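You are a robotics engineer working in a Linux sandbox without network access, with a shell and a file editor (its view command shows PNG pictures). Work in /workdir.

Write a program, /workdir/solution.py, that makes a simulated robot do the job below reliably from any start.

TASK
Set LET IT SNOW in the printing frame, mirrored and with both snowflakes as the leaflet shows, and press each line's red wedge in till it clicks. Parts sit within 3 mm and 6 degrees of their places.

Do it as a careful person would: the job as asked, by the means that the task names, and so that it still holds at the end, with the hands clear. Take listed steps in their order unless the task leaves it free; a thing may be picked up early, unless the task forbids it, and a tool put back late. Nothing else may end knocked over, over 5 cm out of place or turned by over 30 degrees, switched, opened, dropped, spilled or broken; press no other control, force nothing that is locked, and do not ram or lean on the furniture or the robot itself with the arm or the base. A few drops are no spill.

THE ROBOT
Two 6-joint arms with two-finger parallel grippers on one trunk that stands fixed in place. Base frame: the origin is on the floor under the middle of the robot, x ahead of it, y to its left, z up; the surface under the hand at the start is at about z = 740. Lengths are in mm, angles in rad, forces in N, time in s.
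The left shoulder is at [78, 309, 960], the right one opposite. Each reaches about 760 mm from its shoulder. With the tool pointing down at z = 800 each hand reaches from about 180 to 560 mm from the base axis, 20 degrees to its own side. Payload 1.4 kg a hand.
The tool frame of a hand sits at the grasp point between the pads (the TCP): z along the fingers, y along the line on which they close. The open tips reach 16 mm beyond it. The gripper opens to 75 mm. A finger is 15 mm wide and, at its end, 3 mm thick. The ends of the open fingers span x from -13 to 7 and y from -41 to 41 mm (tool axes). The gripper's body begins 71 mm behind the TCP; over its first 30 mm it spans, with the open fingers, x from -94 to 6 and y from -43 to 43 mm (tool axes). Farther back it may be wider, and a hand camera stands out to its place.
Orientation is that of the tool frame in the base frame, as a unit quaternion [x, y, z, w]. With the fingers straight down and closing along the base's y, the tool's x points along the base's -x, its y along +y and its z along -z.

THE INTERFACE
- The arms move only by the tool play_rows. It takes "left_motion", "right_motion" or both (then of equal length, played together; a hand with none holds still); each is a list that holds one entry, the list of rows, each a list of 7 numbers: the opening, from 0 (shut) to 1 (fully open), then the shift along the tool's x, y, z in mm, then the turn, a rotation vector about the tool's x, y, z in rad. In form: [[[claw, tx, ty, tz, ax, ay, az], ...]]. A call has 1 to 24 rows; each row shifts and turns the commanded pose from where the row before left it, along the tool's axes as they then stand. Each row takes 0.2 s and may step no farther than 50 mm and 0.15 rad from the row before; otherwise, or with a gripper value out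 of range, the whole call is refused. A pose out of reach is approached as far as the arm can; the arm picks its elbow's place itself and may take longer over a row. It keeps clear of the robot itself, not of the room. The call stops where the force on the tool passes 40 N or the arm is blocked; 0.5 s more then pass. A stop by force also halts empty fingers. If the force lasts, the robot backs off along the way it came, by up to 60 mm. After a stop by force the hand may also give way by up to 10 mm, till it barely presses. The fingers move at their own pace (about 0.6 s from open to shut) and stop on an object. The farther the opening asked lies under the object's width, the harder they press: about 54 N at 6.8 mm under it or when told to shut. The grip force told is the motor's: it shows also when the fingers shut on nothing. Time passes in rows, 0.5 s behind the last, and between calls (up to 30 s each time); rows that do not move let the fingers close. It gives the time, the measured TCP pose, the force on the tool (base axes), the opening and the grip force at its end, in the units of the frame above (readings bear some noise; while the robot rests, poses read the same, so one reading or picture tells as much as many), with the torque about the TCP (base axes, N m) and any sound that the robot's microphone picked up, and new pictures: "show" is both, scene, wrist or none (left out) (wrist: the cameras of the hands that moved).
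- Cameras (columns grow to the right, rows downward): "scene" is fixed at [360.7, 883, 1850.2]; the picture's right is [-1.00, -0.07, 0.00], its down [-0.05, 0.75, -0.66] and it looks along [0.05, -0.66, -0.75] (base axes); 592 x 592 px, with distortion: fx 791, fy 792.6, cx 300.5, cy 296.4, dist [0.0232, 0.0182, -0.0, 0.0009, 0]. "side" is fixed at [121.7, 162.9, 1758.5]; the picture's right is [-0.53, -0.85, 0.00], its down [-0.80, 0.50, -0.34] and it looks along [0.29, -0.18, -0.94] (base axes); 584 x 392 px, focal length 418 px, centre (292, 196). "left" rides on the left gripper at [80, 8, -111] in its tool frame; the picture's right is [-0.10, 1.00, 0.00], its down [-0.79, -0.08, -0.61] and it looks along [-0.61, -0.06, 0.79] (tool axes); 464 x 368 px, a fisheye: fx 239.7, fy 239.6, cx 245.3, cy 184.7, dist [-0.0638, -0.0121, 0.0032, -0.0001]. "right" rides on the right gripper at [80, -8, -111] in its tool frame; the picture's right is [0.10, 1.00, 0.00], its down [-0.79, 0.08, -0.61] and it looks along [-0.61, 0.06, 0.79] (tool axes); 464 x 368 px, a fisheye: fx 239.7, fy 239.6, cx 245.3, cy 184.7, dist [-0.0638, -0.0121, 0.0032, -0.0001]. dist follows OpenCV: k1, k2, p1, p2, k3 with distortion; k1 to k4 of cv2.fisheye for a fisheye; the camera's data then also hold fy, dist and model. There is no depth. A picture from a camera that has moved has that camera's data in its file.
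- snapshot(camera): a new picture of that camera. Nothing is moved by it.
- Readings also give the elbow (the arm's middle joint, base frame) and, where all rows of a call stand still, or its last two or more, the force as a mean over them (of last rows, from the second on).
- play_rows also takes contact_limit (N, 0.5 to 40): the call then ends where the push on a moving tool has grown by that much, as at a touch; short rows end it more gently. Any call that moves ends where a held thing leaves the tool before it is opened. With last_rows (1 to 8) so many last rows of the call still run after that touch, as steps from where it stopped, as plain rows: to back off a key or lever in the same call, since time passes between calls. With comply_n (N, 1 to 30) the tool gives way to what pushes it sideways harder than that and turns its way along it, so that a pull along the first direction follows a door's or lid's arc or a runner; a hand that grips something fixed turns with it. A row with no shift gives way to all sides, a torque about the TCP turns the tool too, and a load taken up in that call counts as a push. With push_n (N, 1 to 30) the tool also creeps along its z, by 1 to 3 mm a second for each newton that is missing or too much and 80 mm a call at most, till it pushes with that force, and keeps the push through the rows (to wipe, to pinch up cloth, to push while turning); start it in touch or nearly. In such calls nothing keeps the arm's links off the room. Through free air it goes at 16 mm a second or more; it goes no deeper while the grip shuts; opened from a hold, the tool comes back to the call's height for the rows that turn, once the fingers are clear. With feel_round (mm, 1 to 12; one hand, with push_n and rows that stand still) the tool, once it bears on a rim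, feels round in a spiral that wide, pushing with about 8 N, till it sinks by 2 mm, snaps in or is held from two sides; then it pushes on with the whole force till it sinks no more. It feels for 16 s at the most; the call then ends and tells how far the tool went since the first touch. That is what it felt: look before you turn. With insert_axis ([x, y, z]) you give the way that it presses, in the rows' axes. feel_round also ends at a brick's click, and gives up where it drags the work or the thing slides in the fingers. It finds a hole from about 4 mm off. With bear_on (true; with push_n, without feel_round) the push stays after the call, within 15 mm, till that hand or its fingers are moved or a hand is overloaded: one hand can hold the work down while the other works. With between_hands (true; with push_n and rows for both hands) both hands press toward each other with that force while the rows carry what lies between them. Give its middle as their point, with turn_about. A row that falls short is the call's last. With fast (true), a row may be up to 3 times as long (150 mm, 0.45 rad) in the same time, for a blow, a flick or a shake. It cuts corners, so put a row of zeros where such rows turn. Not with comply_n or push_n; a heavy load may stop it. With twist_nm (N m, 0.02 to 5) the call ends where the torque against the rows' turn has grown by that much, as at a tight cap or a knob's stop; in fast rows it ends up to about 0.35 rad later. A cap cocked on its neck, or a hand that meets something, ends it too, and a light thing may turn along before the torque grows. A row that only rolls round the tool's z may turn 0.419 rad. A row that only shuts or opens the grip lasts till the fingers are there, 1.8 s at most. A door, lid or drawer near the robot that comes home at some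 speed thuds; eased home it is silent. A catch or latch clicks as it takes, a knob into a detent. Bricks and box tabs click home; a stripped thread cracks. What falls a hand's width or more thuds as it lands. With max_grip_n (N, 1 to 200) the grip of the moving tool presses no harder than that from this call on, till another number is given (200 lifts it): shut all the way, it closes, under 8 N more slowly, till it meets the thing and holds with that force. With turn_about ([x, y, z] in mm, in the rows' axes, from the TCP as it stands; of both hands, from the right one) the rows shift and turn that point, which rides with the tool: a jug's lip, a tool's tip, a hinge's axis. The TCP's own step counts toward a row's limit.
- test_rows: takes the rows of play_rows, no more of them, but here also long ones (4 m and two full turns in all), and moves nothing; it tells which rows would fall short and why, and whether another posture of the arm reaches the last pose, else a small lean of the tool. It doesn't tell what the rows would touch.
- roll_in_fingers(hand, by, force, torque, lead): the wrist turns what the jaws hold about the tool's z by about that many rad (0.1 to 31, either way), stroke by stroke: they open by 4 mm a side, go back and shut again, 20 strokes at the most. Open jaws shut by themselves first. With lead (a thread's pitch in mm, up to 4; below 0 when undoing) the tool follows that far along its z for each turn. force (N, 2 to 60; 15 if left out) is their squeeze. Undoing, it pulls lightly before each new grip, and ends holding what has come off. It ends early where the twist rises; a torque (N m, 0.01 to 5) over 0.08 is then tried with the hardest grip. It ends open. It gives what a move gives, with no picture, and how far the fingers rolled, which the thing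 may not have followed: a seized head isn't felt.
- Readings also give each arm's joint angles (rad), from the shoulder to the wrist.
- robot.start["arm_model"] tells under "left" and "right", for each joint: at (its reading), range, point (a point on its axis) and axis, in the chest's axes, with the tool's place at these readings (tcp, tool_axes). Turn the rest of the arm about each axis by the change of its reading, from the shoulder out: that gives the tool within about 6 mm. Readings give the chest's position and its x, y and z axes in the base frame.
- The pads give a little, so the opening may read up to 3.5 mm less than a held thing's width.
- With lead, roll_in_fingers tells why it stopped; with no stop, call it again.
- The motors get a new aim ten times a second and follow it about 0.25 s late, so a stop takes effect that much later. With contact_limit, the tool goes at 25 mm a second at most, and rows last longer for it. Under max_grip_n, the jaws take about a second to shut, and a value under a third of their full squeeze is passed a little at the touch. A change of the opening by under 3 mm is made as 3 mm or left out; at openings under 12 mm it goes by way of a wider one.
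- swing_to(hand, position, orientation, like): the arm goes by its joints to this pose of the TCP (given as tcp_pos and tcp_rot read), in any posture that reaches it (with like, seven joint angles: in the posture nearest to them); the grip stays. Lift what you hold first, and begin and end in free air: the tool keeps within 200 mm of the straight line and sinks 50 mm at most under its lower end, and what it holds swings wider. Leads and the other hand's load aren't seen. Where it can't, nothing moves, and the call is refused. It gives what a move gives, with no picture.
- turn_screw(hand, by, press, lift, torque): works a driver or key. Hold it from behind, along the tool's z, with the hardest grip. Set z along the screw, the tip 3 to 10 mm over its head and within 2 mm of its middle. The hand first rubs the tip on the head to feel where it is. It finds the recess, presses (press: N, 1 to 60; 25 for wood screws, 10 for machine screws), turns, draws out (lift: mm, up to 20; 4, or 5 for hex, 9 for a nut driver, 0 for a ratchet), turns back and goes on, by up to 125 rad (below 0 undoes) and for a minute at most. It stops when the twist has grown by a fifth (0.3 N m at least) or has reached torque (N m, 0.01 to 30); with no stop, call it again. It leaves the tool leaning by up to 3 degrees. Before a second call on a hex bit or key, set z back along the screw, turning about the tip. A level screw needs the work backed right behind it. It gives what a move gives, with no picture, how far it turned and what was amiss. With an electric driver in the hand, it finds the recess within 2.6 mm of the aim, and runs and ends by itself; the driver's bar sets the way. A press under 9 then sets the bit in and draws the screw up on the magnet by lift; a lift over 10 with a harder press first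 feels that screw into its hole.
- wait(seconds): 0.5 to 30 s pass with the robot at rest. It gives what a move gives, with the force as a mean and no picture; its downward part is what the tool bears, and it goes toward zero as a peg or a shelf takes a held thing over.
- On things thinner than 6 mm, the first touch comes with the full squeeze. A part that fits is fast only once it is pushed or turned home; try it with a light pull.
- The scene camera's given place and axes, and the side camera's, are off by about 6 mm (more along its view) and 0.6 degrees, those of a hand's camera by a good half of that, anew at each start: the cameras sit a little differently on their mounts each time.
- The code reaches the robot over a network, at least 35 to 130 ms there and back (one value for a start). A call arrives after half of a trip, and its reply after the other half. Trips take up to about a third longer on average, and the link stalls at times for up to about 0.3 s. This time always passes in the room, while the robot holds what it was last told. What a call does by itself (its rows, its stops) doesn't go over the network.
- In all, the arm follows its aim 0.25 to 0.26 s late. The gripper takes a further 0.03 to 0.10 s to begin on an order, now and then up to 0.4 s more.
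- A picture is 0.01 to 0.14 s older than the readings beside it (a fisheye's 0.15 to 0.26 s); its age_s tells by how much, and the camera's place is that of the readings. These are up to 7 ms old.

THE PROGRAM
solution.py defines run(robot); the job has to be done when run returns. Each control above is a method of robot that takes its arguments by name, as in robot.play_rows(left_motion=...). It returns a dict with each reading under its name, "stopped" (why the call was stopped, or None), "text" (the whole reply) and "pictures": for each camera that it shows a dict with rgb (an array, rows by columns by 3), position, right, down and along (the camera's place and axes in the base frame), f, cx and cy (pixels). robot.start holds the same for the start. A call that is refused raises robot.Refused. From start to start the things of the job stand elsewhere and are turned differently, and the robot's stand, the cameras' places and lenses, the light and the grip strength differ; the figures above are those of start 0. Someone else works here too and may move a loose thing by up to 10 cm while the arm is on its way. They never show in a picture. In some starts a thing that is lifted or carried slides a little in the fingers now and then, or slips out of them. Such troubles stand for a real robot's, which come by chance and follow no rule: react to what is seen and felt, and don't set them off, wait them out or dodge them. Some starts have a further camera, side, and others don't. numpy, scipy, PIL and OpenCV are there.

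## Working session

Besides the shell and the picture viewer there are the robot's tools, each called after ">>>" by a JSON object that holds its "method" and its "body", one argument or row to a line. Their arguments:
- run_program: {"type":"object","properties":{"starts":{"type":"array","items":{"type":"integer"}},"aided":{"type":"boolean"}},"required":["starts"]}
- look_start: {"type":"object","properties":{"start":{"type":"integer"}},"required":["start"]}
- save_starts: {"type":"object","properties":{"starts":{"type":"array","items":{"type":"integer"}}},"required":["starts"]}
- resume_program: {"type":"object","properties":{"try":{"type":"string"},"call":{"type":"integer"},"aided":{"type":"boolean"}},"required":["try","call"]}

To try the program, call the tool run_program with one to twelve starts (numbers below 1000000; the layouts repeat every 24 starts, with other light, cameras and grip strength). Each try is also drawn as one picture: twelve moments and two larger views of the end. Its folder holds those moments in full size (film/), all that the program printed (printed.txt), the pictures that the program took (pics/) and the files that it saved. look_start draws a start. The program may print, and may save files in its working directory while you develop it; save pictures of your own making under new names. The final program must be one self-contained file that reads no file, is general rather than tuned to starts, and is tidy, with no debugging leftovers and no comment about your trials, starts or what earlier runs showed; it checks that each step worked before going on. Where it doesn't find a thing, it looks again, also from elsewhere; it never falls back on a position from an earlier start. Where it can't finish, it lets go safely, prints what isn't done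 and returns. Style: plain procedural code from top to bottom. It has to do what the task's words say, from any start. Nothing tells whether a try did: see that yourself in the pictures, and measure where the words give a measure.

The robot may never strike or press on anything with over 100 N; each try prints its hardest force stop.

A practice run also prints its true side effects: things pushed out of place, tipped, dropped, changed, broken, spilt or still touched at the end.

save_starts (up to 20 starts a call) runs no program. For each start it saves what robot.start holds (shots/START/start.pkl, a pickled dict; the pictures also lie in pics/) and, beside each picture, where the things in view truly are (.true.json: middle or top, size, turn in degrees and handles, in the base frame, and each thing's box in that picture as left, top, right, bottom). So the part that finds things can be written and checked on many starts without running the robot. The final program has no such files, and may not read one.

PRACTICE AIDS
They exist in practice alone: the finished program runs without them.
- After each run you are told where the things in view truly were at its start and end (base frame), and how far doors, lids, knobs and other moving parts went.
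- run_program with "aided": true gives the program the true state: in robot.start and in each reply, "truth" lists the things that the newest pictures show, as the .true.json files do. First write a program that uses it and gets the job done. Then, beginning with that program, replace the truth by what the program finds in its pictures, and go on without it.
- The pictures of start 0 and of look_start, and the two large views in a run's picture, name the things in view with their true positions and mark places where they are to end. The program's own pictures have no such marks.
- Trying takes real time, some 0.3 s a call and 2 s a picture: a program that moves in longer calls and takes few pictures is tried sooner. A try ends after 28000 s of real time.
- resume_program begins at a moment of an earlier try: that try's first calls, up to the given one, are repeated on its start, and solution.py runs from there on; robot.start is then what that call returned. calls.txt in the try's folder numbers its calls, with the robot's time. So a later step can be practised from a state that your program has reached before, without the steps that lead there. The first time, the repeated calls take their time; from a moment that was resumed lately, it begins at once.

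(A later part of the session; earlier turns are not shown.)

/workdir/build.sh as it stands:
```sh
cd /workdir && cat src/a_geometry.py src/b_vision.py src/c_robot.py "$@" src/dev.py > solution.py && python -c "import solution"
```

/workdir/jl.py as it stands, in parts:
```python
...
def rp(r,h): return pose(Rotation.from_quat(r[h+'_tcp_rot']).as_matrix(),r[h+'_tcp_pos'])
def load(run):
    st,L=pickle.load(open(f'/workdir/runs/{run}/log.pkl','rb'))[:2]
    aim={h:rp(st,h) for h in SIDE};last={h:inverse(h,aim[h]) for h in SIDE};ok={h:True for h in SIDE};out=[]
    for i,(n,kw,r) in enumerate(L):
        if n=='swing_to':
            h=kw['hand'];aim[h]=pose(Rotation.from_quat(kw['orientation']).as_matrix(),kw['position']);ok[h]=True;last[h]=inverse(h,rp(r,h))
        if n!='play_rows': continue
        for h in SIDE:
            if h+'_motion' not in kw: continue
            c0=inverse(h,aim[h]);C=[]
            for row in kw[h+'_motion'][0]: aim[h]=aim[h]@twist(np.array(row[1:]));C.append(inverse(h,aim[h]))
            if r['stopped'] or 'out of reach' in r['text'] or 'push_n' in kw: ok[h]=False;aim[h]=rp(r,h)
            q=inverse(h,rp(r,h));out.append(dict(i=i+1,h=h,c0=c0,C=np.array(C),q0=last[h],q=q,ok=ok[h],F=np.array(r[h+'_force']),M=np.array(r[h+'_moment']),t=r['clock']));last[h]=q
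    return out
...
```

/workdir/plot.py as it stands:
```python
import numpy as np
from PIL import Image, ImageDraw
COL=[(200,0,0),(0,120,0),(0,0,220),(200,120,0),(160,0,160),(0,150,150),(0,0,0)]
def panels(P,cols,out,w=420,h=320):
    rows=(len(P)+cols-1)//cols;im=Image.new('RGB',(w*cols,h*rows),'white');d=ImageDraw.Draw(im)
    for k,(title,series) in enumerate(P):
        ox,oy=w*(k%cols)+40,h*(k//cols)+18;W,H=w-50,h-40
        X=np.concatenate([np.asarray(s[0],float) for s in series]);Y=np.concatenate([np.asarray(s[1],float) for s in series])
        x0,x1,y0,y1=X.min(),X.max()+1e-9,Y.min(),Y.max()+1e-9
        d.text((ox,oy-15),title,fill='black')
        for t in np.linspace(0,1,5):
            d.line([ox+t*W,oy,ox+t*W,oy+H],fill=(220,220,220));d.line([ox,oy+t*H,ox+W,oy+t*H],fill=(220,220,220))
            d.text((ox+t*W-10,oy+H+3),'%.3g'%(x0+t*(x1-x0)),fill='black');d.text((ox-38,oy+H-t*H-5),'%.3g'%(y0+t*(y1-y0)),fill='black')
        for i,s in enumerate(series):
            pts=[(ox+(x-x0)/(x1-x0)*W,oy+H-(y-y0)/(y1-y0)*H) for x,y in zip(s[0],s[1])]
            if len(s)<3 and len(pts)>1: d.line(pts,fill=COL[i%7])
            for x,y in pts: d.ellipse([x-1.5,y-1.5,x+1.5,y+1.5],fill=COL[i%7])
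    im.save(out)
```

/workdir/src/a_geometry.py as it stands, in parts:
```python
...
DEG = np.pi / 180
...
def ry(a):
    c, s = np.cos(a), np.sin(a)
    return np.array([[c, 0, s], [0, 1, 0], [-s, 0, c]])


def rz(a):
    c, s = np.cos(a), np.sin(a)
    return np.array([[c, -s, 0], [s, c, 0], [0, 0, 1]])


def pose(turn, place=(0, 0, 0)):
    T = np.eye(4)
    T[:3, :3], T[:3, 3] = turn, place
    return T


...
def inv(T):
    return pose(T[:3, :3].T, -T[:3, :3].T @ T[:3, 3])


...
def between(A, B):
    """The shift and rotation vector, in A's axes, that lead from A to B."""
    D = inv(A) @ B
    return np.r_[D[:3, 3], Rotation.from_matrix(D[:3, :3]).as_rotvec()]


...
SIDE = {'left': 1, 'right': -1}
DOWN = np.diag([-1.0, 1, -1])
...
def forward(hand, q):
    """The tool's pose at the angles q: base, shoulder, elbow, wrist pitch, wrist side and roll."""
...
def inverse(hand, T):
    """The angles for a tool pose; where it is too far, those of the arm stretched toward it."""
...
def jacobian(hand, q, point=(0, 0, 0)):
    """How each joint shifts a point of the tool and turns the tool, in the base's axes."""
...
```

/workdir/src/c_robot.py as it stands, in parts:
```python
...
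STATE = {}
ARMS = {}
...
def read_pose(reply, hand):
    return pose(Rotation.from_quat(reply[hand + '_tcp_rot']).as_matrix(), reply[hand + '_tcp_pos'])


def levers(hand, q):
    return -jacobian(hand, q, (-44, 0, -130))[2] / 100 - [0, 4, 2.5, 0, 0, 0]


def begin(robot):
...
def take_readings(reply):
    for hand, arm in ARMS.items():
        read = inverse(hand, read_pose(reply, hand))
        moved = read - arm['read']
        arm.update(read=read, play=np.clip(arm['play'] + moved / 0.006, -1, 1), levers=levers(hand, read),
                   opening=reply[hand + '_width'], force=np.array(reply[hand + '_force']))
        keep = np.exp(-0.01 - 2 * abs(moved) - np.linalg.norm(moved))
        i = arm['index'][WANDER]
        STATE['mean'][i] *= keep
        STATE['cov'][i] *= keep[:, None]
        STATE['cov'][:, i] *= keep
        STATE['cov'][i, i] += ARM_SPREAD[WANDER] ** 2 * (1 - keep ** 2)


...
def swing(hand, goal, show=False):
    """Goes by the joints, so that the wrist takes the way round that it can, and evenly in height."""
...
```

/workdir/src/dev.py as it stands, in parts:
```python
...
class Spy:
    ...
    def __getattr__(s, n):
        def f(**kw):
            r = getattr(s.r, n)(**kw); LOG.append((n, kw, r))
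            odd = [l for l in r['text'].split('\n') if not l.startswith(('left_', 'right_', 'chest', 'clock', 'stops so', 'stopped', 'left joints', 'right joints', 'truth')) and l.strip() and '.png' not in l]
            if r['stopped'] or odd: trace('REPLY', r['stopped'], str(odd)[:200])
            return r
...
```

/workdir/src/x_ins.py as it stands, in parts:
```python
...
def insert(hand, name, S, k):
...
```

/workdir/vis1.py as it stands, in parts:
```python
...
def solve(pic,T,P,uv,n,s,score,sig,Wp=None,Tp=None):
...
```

View /workdir/v/b.png

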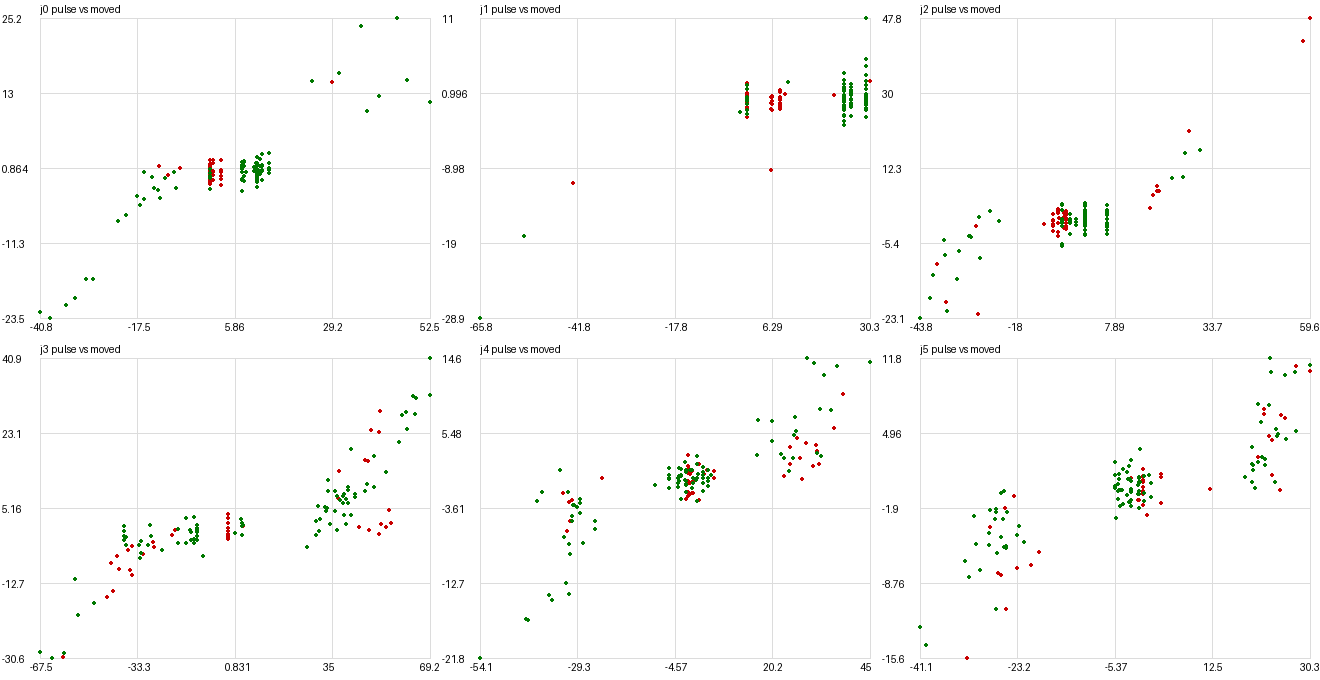

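```bash
cd /workdir && python - <<'E'
import sys;sys.path.insert(0,'/workdir');sys.argv=['']
from jl import *
st,L=pickle.load(open('runs/009_start2/log.pkl','rb'))[:2]
print(L[104][2].keys())
for i in range(100,112):
    r=L[i][2]
    if 'right_tcp_pos' in r:
        k=[k for k in r if k.startswith('right_joint')][0];j=np.array(r[k]);q=inverse('right',rp(r,'right'))
        print(i+1,r['right_tcp_pos'],r['right_tcp_rot'],r[k],(q-j[[0,1,3,4,5,6]]*[1,1,1,1,1,1])*1e3)
    else: p=r['pictures']['right'];print({k:v for k,v in p.items() if k!='rgb'})
print(L[104][2]['text'])
E
```

```text
dict_keys(['stopped', 'text', 'clock', 'left_tcp_pos', 'left_tcp_rot', 'left_force', 'left_moment', 'left_width', 'left_gripper_force', 'left_joint angles', 'left_elbow', 'right_tcp_pos', 'right_tcp_rot', 'right_force', 'right_moment', 'right_width', 'right_gripper_force', 'right_joint angles', 'right_elbow', "right joints allow a turn about the tool's z of", 'chest position', 'chest axes', 'truth', 'pictures'])
{'position': array([ 389.3, -352.4,  905.5]), 'right': array([-1. , -0.1,  0. ]), 'down': array([-0. ,  0.8,  0.6]), 'along': array([-0. ,  0.6, -0.8]), 'f': 239.7, 'cx': 245.3, 'cy': 184.7, 'fy': 239.6, 'dist': array([-0.1, -0. ,  0. , -0. ]), 'model': 'fisheye', 'age_s': 0.208}
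102 [382.5, -272.2, 771.1] [-0.692, 0.722, 0.012, 0.006] [0.204, 0.524, 0.0, 2.059, 0.56, 1.545, -1.325] [    0.3     0.5     0.3     0.4 -1518.3  2649.1]
103 [387.0, -272.0, 773.9] [-0.691, 0.722, 0.01, 0.01] [0.202, 0.525, 0.0, 2.044, 0.569, 1.543, -1.325] [   -0.3    -1.8     1.3    -2.2 -1515.4  2650.1]
104 [382.1, -267.7, 772.1] [-0.697, 0.717, 0.013, 0.005] [0.218, 0.524, 0.0, 2.054, 0.569, 1.543, -1.325] [   -0.1    -0.5     1.4    -1.2 -1515.6  2649.6]
105 [383.5, -275.3, 772.1] [-0.689, 0.725, 0.01, 0.005] [0.195, 0.524, 0.0, 2.054, 0.565, 1.548, -1.325] [    1.6    -0.1     1.6    -0.7 -1525.8  2648.4]
106 [382.9, -266.9, 772.2] [-0.7, 0.714, 0.011, 0.005] [0.222, 0.524, 0.0, 2.054, 0.565, 1.548, -1.328] [   -0.3    -0.2     0.9     0.9 -1524.   2657.3]
107 [383.5, -274.5, 772.4] [-0.691, 0.722, 0.011, 0.005] [0.199, 0.524, 0.0, 2.054, 0.565, 1.548, -1.328] [   -0.7    -0.7     0.7     1.9 -1524.1  2656.7]
108 [382.6, -267.3, 772.2] [-0.7, 0.714, 0.01, 0.004] [0.222, 0.524, 0.0, 2.054, 0.567, 1.548, -1.328] [    0.1    -0.5     2.1    -1.3 -1526.8  2656.9]
109 [383.6, -273.2, 772.2] [-0.691, 0.723, 0.011, 0.005] [0.202, 0.524, 0.0, 2.054, 0.565, 1.548, -1.323] [    0.      1.     -1.1     1.9 -1524.1  2646.6]
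110 [383.0, -268.9, 772.1] [-0.697, 0.717, 0.01, 0.004] [0.216, 0.524, 0.0, 2.054, 0.567, 1.548, -1.326] [    0.9     0.9     0.2    -0.8 -1526.8  2651.6]
{'position': array([ 390. , -351.7,  880.4]), 'right': array([-1. , -0.1,  0. ]), 'down': array([-0. ,  0.8,  0.6]), 'along': array([-0. ,  0.6, -0.8]), 'f': 239.7, 'cx': 245.3, 'cy': 184.7, 'fy': 239.6, 'dist': array([-0.1, -0. ,  0. , -0. ]), 'model': 'fisheye', 'age_s': 0.192}
112 [383.4, -269.2, 772.2] [-0.697, 0.717, 0.01, 0.006] [0.215, 0.524, 0.0, 2.054, 0.565, 1.548, -1.326] [   -0.3    -1.1     2.4    -2.4 -1524.7  2653.8]
clock: 182.9
left_tcp_pos: [290.0, 380.2, 900.0]
left_tcp_rot: [-0.169, 0.986, 0.006, -0.001]
left_force: [0.3, -1.0, -0.3]
left_moment: [-0.02, 0.02, 0.0]
left_width: 34.5
left_gripper_force: 0.1
left_joint angles: [-0.328, 0.11, 0.0, 2.032, 1.0, 1.583, 0.012]
left_elbow: [106.0, 316.0, 1222.0]
right_tcp_pos: [383.5, -275.3, 772.1]
right_tcp_rot: [-0.689, 0.725, 0.01, 0.005]
right_force: [0.1, 0.1, 0.0]
right_moment: [-0.01, 0.02, 0.0]
right_width: 44.2
right_gripper_force: 0.1
right_joint angles: [0.195, 0.524, 0.0, 2.054, 0.565, 1.548, -1.325]
right_elbow: [208.9, -269.9, 1189.1]
right joints allow a turn about the tool's z of: [3.491, -0.698]
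chest position: [-0.1, 0.1, 960.1]
chest axes: [[1.0, 0.0, 0.0], [0.0, 1.0, 0.0], [0.0, 0.0, 1.0]]
```

```bash
cd /workdir && python - <<'E'
import sys;sys.path.insert(0,'/workdir');sys.argv=['']
from jl import *
np.set_printoptions(precision=3)
def jq(r,h): j=np.array(r[h+'_joint angles']);return np.array([j[0],j[1],j[3],j[4],np.pi/2-j[5],-j[6]])
st,L=pickle.load(open('runs/009_start2/log.pkl','rb'))[:2]
R=[r for _,_,r in L if 'right_tcp_pos' in r]
for h in SIDE:
    E=np.array([np.r_[rp(r,h)[:3,3]-forward(h,jq(r,h))[:3,3],between(forward(h,jq(r,h)),rp(r,h))[3:]*1e3] for r in R]);print(h,E.mean(0),E.std(0))
    J=np.array([r[h+'_joint angles'] for r in R])
    for k in (0,1,3,4,5,6):
        u=np.unique(J[:,k]);st_=np.linspace(.00105,.004,30000);sc=abs(np.exp(2j*np.pi*u[None]/st_[:,None]).mean(1));print(k,len(u),round(st_[sc.argmax()]*1e3,4),round(sc.max(),2),end=' | ')
    print()
for r in R[60:72]: print(r['right_tcp_pos'],r['right_tcp_rot'],r['right_joint angles'],r['chest position'])
# camera pose vs joints
cam=[];last=None
for n,kw,r in L:
    if 'right_tcp_pos' in r: last=r
    if r.get('pictures') and 'right' in r['pictures']:
        p=r['pictures']['right'];C=pose(np.array([p['right'],p['down'],p['along']]).T,p['position']);cam.append((inv(forward('right',jq(last,'right')))@C,inv(rp(last,'right'))@C))
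for k in (0,1):
    E=np.array([between(cam[0][k],c[k])*[1,1,1,1e3,1e3,1e3] for c in cam]);print(E.std(0))
print(p['right'].tolist(),p['position'].tolist())
E
```

```text
left [  -0.004  -51.219   -0.024   50.425    0.014 -284.281] [  0.235 330.106   0.234 187.317   1.14  956.66 ]
0 46 2.3418 0.57 | 1 82 2.3416 0.59 | 3 85 1.7455 0.52 | 4 90 2.3419 0.55 | 5 50 1.7446 0.59 | 6 45 2.342 0.6 | 
right [-0.08   0.03  -0.04   0.092  0.19   0.021] [0.285 0.244 0.255 1.142 1.132 1.071]
0 103 2.3417 0.54 | 1 108 2.3417 0.54 | 3 121 2.3416 0.53 | 4 122 2.3417 0.54 | 5 91 1.7457 0.55 | 6 93 1.7453 0.56 | 
[290.9, -381.2, 903.5] [0.128, 0.992, 0.013, 0.002] [-0.34, 0.112, 0.0, 2.018, 1.014, 1.545, -0.084] [-0.1, 0.1, 960.1]
[290.9, -381.2, 903.5] [0.128, 0.992, 0.013, 0.002] [-0.34, 0.112, 0.0, 2.016, 1.014, 1.545, -0.084] [-0.1, 0.1, 960.1]
[290.9, -381.2, 903.5] [0.128, 0.992, 0.013, 0.002] [-0.34, 0.112, 0.0, 2.016, 1.014, 1.545, -0.084] [-0.1, 0.1, 960.1]
[291.0, -381.2, 903.5] [0.128, 0.992, 0.013, 0.002] [-0.34, 0.112, 0.0, 2.016, 1.014, 1.545, -0.084] [-0.1, 0.1, 960.1]
[291.0, -381.2, 903.6] [0.128, 0.992, 0.013, 0.002] [-0.34, 0.112, 0.0, 2.016, 1.014, 1.545, -0.084] [-0.1, 0.1, 960.1]
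[291.0, -381.2, 903.6] [0.128, 0.992, 0.013, 0.002] [-0.34, 0.112, 0.0, 2.016, 1.014, 1.545, -0.084] [-0.1, 0.1, 960.1]
[291.1, -381.3, 903.7] [0.128, 0.992, 0.013, 0.002] [-0.34, 0.11, 0.0, 2.016, 1.014, 1.545, -0.084] [-0.2, 0.1, 960.1]
[291.1, -381.3, 903.7] [0.128, 0.992, 0.013, 0.002] [-0.34, 0.11, 0.0, 2.016, 1.014, 1.545, -0.084] [-0.2, 0.1, 960.1]
[291.2, -381.3, 903.8] [0.128, 0.992, 0.013, 0.002] [-0.34, 0.11, 0.0, 2.016, 1.014, 1.545, -0.084] [-0.1, 0.1, 960.1]
[291.2, -381.3, 903.8] [0.128, 0.992, 0.013, 0.003] [-0.34, 0.11, 0.0, 2.016, 1.014, 1.545, -0.084] [-0.1, 0.1, 960.1]
[291.2, -381.3, 903.8] [0.128, 0.992, 0.013, 0.003] [-0.34, 0.11, 0.0, 2.016, 1.014, 1.545, -0.084] [-0.1, 0.1, 960.1]
[291.4, -381.3, 904.0] [0.128, 0.992, 0.013, 0.003] [-0.34, 0.11, 0.0, 2.016, 1.014, 1.545, -0.084] [-0.1, 0.1, 960.1]
[0.535 0.377 0.279 0.995 1.219 1.003]
[0.52  0.294 0.218 1.179 1.159 0.819]
[0.498, 0.8568, 0.1333] [320.5, 10.3, 903.9]
```

```bash
cd /workdir && python - <<'E'
s=open('jl.py').read()
s=s.replace("def load(run):","""def fused(r,h):
    j=np.array(r[h+'_joint angles']);s=-SIDE[h];q=np.array([s*j[0],j[1],j[3],j[4],s*(np.pi/2-j[5]),-s*j[6]])
    q=np.round(q/DEG,1)*DEG;T=forward(h,q);d=between(T,rp(r,h));d=np.r_[T[:3,:3]@d[:3],T[:3,:3]@d[3:]]
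    w=1/np.array([.15,.15,.15,.001,.001,.001]);J=jacobian(h,q)*w[:,None]
    return q+np.linalg.solve(J.T@J+np.eye(6)/.0005**2,J.T@(d*w))
def load(run):""").replace("last[h]=inverse(h,rp(r,h))","last[h]=fused(r,h)").replace("q=inverse(h,rp(r,h));out","q=fused(r,h);out").replace("last={h:inverse(h,aim[h]) for h in SIDE}","last={h:fused(st,h) for h in SIDE}")
open('jl.py','w').write(s)
E
cat > fitj.py <<'E'
import sys;sys.path.insert(0,'/workdir');A=sys.argv[1:];sys.argv=['']
from jl import *
from plot import panels
from scipy.optimize import least_squares
np.set_printoptions(precision=2)
D=[]
for run in A:
    E=load(run)
    for a,d in zip(E,E[1:]):
        if d['ok'] and np.linalg.norm(d['F'])<2 and np.linalg.norm(a['F'])<2 and a['h']==d['h'] and abs(d['C'][0]-d['q0']).max()<.4 and abs(d['q']-d['C'][-1]).max()<.08: D.append(d)
N=len(D);K=10;dt=.02;print(N)
def seq(d):
    C=np.vstack([d['c0'],d['C']])[-K-1:];n=len(C)-1;t=np.arange(-K*.2,.6,dt)
    return np.stack([np.interp(t,np.arange(-n,1)*.2,C[:,j]) for j in range(6)],1)
S=np.array([seq(d) for d in D]);long=np.array([len(d['C'])>K for d in D]);Q0=np.array([d['q0'] for d in D]);Q=np.array([d['q'] for d in D])
G=np.array([-jacobian(d['h'],d['q'],(-44,0,-130))[2]/100 for d in D]);left=np.array([d['h']=='left' for d in D])
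def sim(p,j):
    f=(p[0]+p[1]*abs(G[:,j])+p[6]*left)/1e3;o=(p[2]+p[3]*G[:,j])/1e3;tau=p[4];t2=p[5]
    q=np.where(long,S[:,0,j],Q0[:,j]);c=S[:,0,j].copy()
    for k in range(S.shape[1]):
        c+=(S[:,k,j]-c)*min(1,dt/t2);e=c+o-q;q=q+np.sign(e)*np.maximum(abs(e)-f,0)*min(1,dt/tau)
    return q
P=[]
for j in range(6):
    r=least_squares(lambda p:np.r_[(sim(p,j)-Q[:,j])*1e3,.01*p[[1,3]]],[15,0,0,0,.1,.1,0],loss='soft_l1',bounds=([0,-20,-50,-20,.021,.021,-10],[60,20,50,20,1,1,10]),diff_step=1e-3)
    e=(sim(r.x,j)-Q[:,j])*1e3;mv=abs(Q-Q0)[:,j]>.003;print(j,r.x,'rms moved',np.std(e[mv]).round(2),'mad',np.median(abs(e[mv])).round(2),'still',np.std(e[~mv]).round(2),'G',G[:,j].min().round(1),G[:,j].max().round(1))
    x=np.clip((Q-Q0)[:,j]*1e3,-60,60);P.append((f'j{j}',[(x[m],np.clip(e[m],-12,12),'.') for m in (left,~left)]))
panels(P,3,'v/b.png',440,340)
E
python fitj.py 008_start2 009_start2
```

```text
213
0 [ 9.11  0.    0.02 -0.    0.07  0.16 -9.17] rms moved 2.4 mad 1.23 still 1.61 G -0.0 -0.0
1 [ 0.98  7.34 -2.3   1.26  0.02  0.1   2.98] rms moved 4.19 mad 2.33 still 0.59 G 2.6 4.7
2 [19.75 -0.58  3.18  0.72  0.06  0.08 -2.89] rms moved 4.75 mad 2.84 still 0.95 G 1.7 2.7
3 [24.94  3.86 -0.78  5.74  0.15  0.13 -3.43] rms moved 4.24 mad 2.45 still 6.05 G -0.2 0.6
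4 [ 16.3  -17.79  -0.04 -20.     0.35   0.1    5.68] rms moved 5.73 mad 2.42 still 2.39 G -0.1 0.1
5 [18.05 -0.    0.86  0.    0.16  0.1  -0.96] rms moved 3.03 mad 1.99 still 1.23 G -0.0 0.0
```

```bash
cd /workdir && python - <<'E'
s=open('src/c_robot.py').read()
s=s.replace('''def levers(hand, q):''','''def read_angles(reply, hand):
    """The motors' angles: the coarse joint readings, refined by the reading of the tool's pose."""
    j, s = np.round(np.array(reply[hand + '_joint angles']) / DEG, 1) * DEG, -SIDE[hand]
    q = np.array([s * j[0], j[1], j[3], j[4], s * (np.pi / 2 - j[5]), -s * j[6]])
    T, trust = forward(hand, q), 1 / np.array([0.15, 0.15, 0.15, 0.001, 0.001, 0.001])
    off = np.kron(np.eye(2), T[:3, :3]) @ between(T, read_pose(reply, hand)) * trust
    J = jacobian(hand, q) * trust[:, None]
    return q + np.linalg.solve(J.T @ J + np.eye(6) / 0.0005 ** 2, J.T @ off)


def levers(hand, q):''').replace("read = inverse(hand, read_pose(reply, hand))","read = read_angles(reply, hand)")
open('src/c_robot.py','w').write(s)
E
cat > src/x_sys.py <<'E'
def both(cmds):
    rows = {}
    for h, C in cmds.items():
        aim = ARMS[h]['aim']; rows[h + '_motion'] = [[]]
        for c in C:
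            T = forward(h, c); rows[h + '_motion'][0].append([.5, *map(float, between(aim, T))]); aim = T
        ARMS[h]['aim'] = aim
    take_readings(STATE['robot'].play_rows(**rows))
def run(robot):
    begin(robot); rng = np.random.default_rng(1); DB = np.array([9, 30, 18, 27, 20, 19]) / 1000
    for h in SIDE: ARMS[h]['claw'] = .5; swing(h, pose(rz(SIDE[h] * .3) @ DOWN, (290, 380 * SIDE[h], 900)))
    for x, y, z, a, t in ((300, 260, 850, 0, 0), (470, 270, 840, 1.3, 0), (480, 220, 860, 0, .4), (400, 200, 830, -1.2, 0)):
        home = {}
        for h in SIDE: T = pose(rz(a * SIDE[h]) @ ry(-t) @ DOWN, (x, y * SIDE[h], z)); swing(h, T); home[h] = inverse(h, T)
        for k in range(50):
            cmds = {}; mode = k % 5; n = (1, 2, 4)[k // 5 % 3]
            for h in SIDE:
                q = ARMS[h]['read']; way = np.where(rng.random(6) < .5 + 15 * (home[h] - q), 1, -1) * (rng.random(6) < .8); size = rng.uniform(-.005, .014, 6)
                lead = way * (DB + size); step = way * np.maximum(size, 0)
                if mode < 3: cmds[h] = [q + lead] * n + [q + step]
                elif mode == 3: cmds[h] = [q + lead] * n
                else:
                    step = way * rng.uniform(.003, .04, 6); m = 2 * n + 2
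                    cmds[h] = [q + way * DB + step * (i + 1) / m for i in range(m)] + [q + way * DB + step, q + step]
            both(cmds)
E
bash build.sh src/x_sys.py; sed -i "s/if r\['stopped'\] or odd:/odd = [l for l in odd if l != 'taken']\n            if r['stopped'] or odd:/" src/dev.py; bash build.sh src/x_sys.py
```

```text
(no output)
```

>>> {"method": "run_program", "body": {
  "starts": [26,3],
  "aided": true
}}

```text
start 26: the program ran to its end; ended at 316 s after 210 calls; force stops 0; side effects: none; picture: runs/010_start26/film.png
truly, at the start (base frame, mm): printing frame middle [356.0, 23.0, 748.0], turned 143.0 degrees; letter l block middle [454.0, -167.0, 756.0], turned -98.0 degrees; letter e block middle [420.0, 280.0, 756.0], turned 75.0 degrees; letter t block middle [380.0, -273.0, 756.0], turned -95.0 degrees; blank space block middle [345.0, 240.0, 754.0], turned -101.0 degrees; letter i block middle [496.0, 319.0, 756.0], turned -11.0 degrees; letter t block middle [385.0, -217.0, 756.0], turned -93.0 degrees; snowflake block middle [407.0, 225.0, 756.0], turned -105.0 degrees; letter s block middle [513.0, -229.0, 756.0], turned 82.0 degrees; letter n block middle [433.0, 334.0, 756.0], turned -106.0 degrees; letter o block middle [391.0, -161.0, 756.0], turned -97.0 degrees; letter w block middle [483.0, 265.0, 756.0], turned -13.0 degrees; snowflake block middle [449.0, -223.0, 756.0], turned -93.0 degrees; locking wedge middle [507.0, -285.0, 754.0], turned -96.0 degrees; locking wedge middle [358.0, 295.0, 754.0], turned -104.0 degrees; letter a block middle [469.0, 210.0, 756.0], turned -102.0 degrees
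truly, at the end (base frame, mm): printing frame middle [356.0, 23.0, 748.0], turned 143.0 degrees; letter l block middle [454.0, -167.0, 756.0], turned -98.0 degrees; letter e block middle [420.0, 280.0, 756.0], turned 75.0 degrees; letter t block middle [380.0, -273.0, 756.0], turned -95.0 degrees; blank space block middle [345.0, 240.0, 754.0], turned -101.0 degrees; letter i block middle [496.0, 319.0, 756.0], turned -11.0 degrees; letter t block middle [385.0, -217.0, 756.0], turned -93.0 degrees; snowflake block middle [407.0, 225.0, 756.0], turned -105.0 degrees; letter s block middle [513.0, -229.0, 756.0], turned 82.0 degrees; letter n block middle [433.0, 334.0, 756.0], turned -106.0 degrees; letter o block middle [391.0, -161.0, 756.0], turned -97.0 degrees; letter w block middle [483.0, 265.0, 756.0], turned -13.0 degrees; snowflake block middle [449.0, -223.0, 756.0], turned -93.0 degrees; locking wedge middle [507.0, -285.0, 754.0], turned -96.0 degrees; locking wedge middle [358.0, 295.0, 754.0], turned -104.0 degrees; letter a block middle [469.0, 210.0, 756.0], turned -102.0 degrees
calls 210 cpu 1

start 3: the program ran to its end; ended at 318 s after 210 calls; force stops 0; side effects: none; picture: runs/010_start3/film.png
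truly, at the start (base frame, mm): printing frame middle [436.0, -10.0, 748.0], turned -17.0 degrees; letter l block middle [423.0, -246.0, 756.0], turned -94.0 degrees; letter e block middle [374.0, 217.0, 756.0], turned 83.0 degrees; letter t block middle [357.0, -357.0, 756.0], turned -91.0 degrees; blank space block middle [304.0, 168.0, 754.0], turned -93.0 degrees; letter i block middle [443.0, 267.0, 756.0], turned -3.0 degrees; letter t block middle [358.0, -301.0, 756.0], turned -89.0 degrees; snowflake block middle [368.0, 161.0, 756.0], turned -97.0 degrees; letter s block middle [486.0, -304.0, 756.0], turned 86.0 degrees; letter n block middle [379.0, 273.0, 756.0], turned -98.0 degrees; letter o block middle [359.0, -245.0, 756.0], turned -92.0 degrees; letter w block middle [437.0, 211.0, 756.0], turned -5.0 degrees; snowflake block middle [422.0, -302.0, 756.0], turned -88.0 degrees; locking wedge middle [485.0, -360.0, 754.0], turned -91.0 degrees; locking wedge middle [310.0, 223.0, 754.0], turned -96.0 degrees; gate post middle [385.0, 485.0, 772.0], turned -90.0 degrees
truly, at the end (base frame, mm): printing frame middle [436.0, -10.0, 748.0], turned -17.0 degrees; letter l block middle [423.0, -246.0, 756.0], turned -94.0 degrees; letter e block middle [374.0, 217.0, 756.0], turned 83.0 degrees; letter t block middle [357.0, -357.0, 756.0], turned -91.0 degrees; blank space block middle [304.0, 168.0, 754.0], turned -93.0 degrees; letter i block middle [443.0, 267.0, 756.0], turned -3.0 degrees; letter t block middle [358.0, -301.0, 756.0], turned -89.0 degrees; snowflake block middle [368.0, 161.0, 756.0], turned -97.0 degrees; letter s block middle [486.0, -304.0, 756.0], turned 86.0 degrees; letter n block middle [379.0, 273.0, 756.0], turned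 -98.0 degrees; letter o block middle [359.0, -245.0, 756.0], turned -92.0 degrees; letter w block middle [437.0, 211.0, 756.0], turned -5.0 degrees; snowflake block middle [422.0, -302.0, 756.0], turned -88.0 degrees; locking wedge middle [485.0, -360.0, 754.0], turned -91.0 degrees; locking wedge middle [310.0, 223.0, 754.0], turned -96.0 degrees; letter a block middle [432.0, 155.0, 756.0], turned -94.0 degrees
calls 210 cpu 1
```

```bash
cd /workdir && grep -c . runs/010_*/trace.txt; cat > fitj.py <<'E'
import sys;sys.path.insert(0,'/workdir');A=sys.argv[1:];sys.argv=['']
from jl import *
from plot import panels
D=[dict(d,run=i) for i,run in enumerate(A) for d in load(run) if d['ok'] and abs(d['C'][0]-d['q0']).max()<.06 and len(d['C'])<14]
P=[]
for j in range(6):
    S=[]
    for n in (1,2,4):
        E=[d for d in D if len(d['C'])==n+1 and abs(d['C'][0]-d['C'][n-1]).max()<1e-4 and abs(d['C'][-1]-d['C'][-2]).max()>1e-3]
        S.append(([1e3*(d['C'][0]-d['q0'])[j] for d in E],[1e3*(d['q']-d['q0'])[j] for d in E],'.'))
    E=[d for d in D if abs(d['C'][0]-d['C'][-1]).max()<1e-4]
    S.append(([1e3*(d['C'][0]-d['q0'])[j] for d in E],[1e3*(d['q']-d['q0'])[j] for d in E],'.'))
    P.append((f'j{j} pulse vs moved (red 1, green 2, blue 4 rows, orange held)',S))
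panels(P,3,'v/b.png',500,400)
E
python fitj.py 010_start26 010_start3
```

```text
runs/010_start26/trace.txt:0
runs/010_start3/trace.txt:0
```

View /workdir/v/b.png

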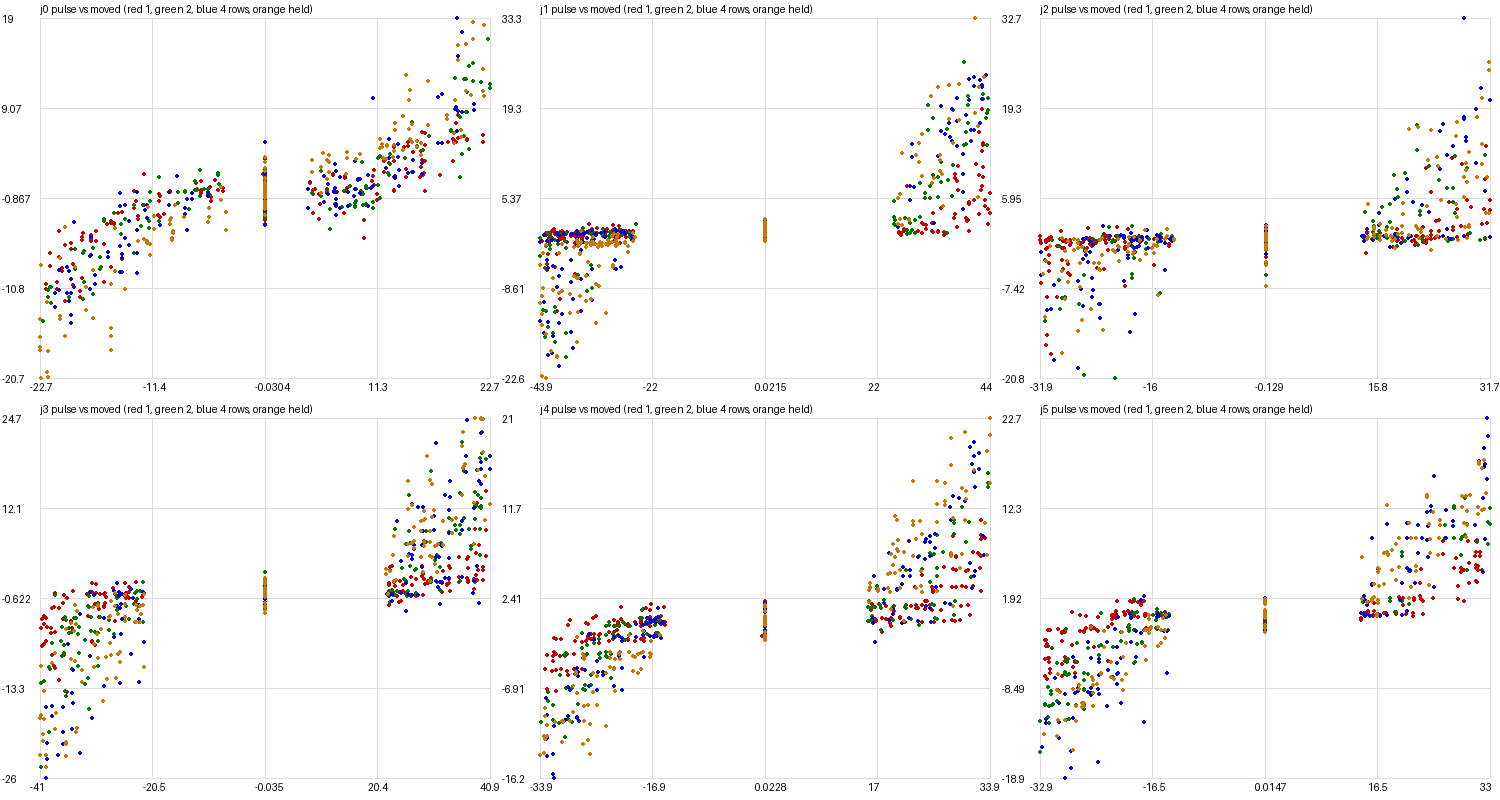

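```bash
cd /workdir && cat > fitj.py <<'E'
import sys;sys.path.insert(0,'/workdir');A=sys.argv[1:];sys.argv=['']
from jl import *
from plot import panels
from scipy.optimize import least_squares
np.set_printoptions(precision=2)
D=[dict(d,run=i) for i,run in enumerate(A) for d in load(run) if d['ok'] and abs(d['C'][0]-d['q0']).max()<.06 and len(d['C'])<14]
N=len(D);K=13;dt=.02
def seq(d):
    C=np.vstack([d['c0'],d['C']]);n=len(C)-1;t=np.arange(-K*.2,.6,dt)
    return np.stack([np.interp(t,np.arange(-n,1)*.2,C[:,j]) for j in range(6)],1),t>-n*.2-.01
S,ON=map(np.array,zip(*[seq(d) for d in D]));Q0=np.array([d['q0'] for d in D]);Q=np.array([d['q'] for d in D])
G=np.array([-jacobian(d['h'],d['q'],(-44,0,-130))[2]/100 for d in D]);grp=np.array([(d['h']=='left')+2*d['run'] for d in D])
def sim(p,j):
    g=G[:,j]-G[:,j].mean()
    f=(p[7+grp]+p[0]*g)/1e3;o=(p[11+grp]+p[1]*g)/1e3;tau=p[2];t2=p[3];st=p[4];vs=p[5]/1e3;creep=p[6]
    q=Q0[:,j].copy();c=S[:,0,j].copy();v=0*q
    for k in range(S.shape[1]):
        c+=(S[:,k,j]-c)*min(1,dt/t2);e=c+o-q;ff=f*(1+st*np.exp(-(v/vs)**2))
        v=(np.sign(e)*np.maximum(abs(e)-ff,0)/max(tau,dt)+creep*np.clip(e,-ff,ff))*ON[:,k];q=q+v*dt
    return q
P=[]
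for j in range(6):
  best=None
  for st,vs in ((0,20),(.2,20),(.3,60)):
    f0=[9,30,18,27,20,19][j]*(1-st*.7)
    r=least_squares(lambda p:np.r_[(sim(p,j)-Q[:,j])*1e3,.03*p[:2]],[0.1,0.1,.1,.1,st+.01,vs,.02]+[f0]*4+[0.1]*4,loss='soft_l1',f_scale=1.5,diff_step=1e-2,max_nfev=40,x_scale=[1,1,.05,.05,.05,10,.02]+[1]*8,bounds=([-20,-20,.02,.02,0,1,0]+[0]*4+[-30]*4,[20,20,1,1,2,500,1]+[60]*4+[30]*4))
    if best is None or r.cost<best.cost: best=r
  r=best;e=(sim(r.x,j)-Q[:,j])*1e3;mv=abs(Q-Q0)[:,j]>.003;print(j,r.x,'rms moved',np.std(e[mv]).round(2),'still',np.std(e[~mv]).round(2),'G',G[:,j].min().round(1),G[:,j].max().round(1))
  x=np.clip((sim(r.x,j)-Q0[:,j])*1e3,-60,60);P.append((f'j{j}',[(x[grp==m],np.clip(e[grp==m],-15,15),'.') for m in range(4)]))
panels(P,3,'v/b.png',440,340)
E
time python fitj.py 010_start26 010_start3
```

```text
0 [ 0.    0.    0.15  0.02  0.49 55.54  0.36  7.12  7.86  6.81  7.12 -1.36 -0.62  0.06 -2.04] rms moved 2.64 still 1.64 G -0.0 -0.0
1 [ 5.77  2.08  0.14  0.11  0.28 36.68  0.05 21.81 24.56 23.46 20.76  5.86  8.23  6.07  3.58] rms moved 3.96 still 1.5 G 2.5 4.1
2 [ 2.5  -2.43  0.19  0.07  0.13 13.94  0.05 17.55 18.71 16.05 16.97  4.05 -5.89  2.45  4.04] rms moved 5.41 still 1.76 G 2.0 2.8
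3 [-0.06  2.5   0.32  0.05  0.8  59.37  0.11 14.7  12.41 13.36  9.79 -0.7   4.92 -0.83 -1.75] rms moved 3.78 still 2.44 G -0.1 0.5
4 [ 2.37 -0.48  0.49  0.02  2.   33.87  0.13  5.71  8.43  5.29  6.03  2.27 -1.03  1.34  3.48] rms moved 1.87 still 1.19 G -0.0 0.0
5 [-0.    0.    0.53  0.05  1.59 21.18  0.08  6.49  6.07  6.09  5.62  3.16  0.75  0.87  0.43] rms moved 2.78 still 1.33 G -0.0 0.0
real	0m28.774s
user	0m56.013s
sys	0m0.056s
```

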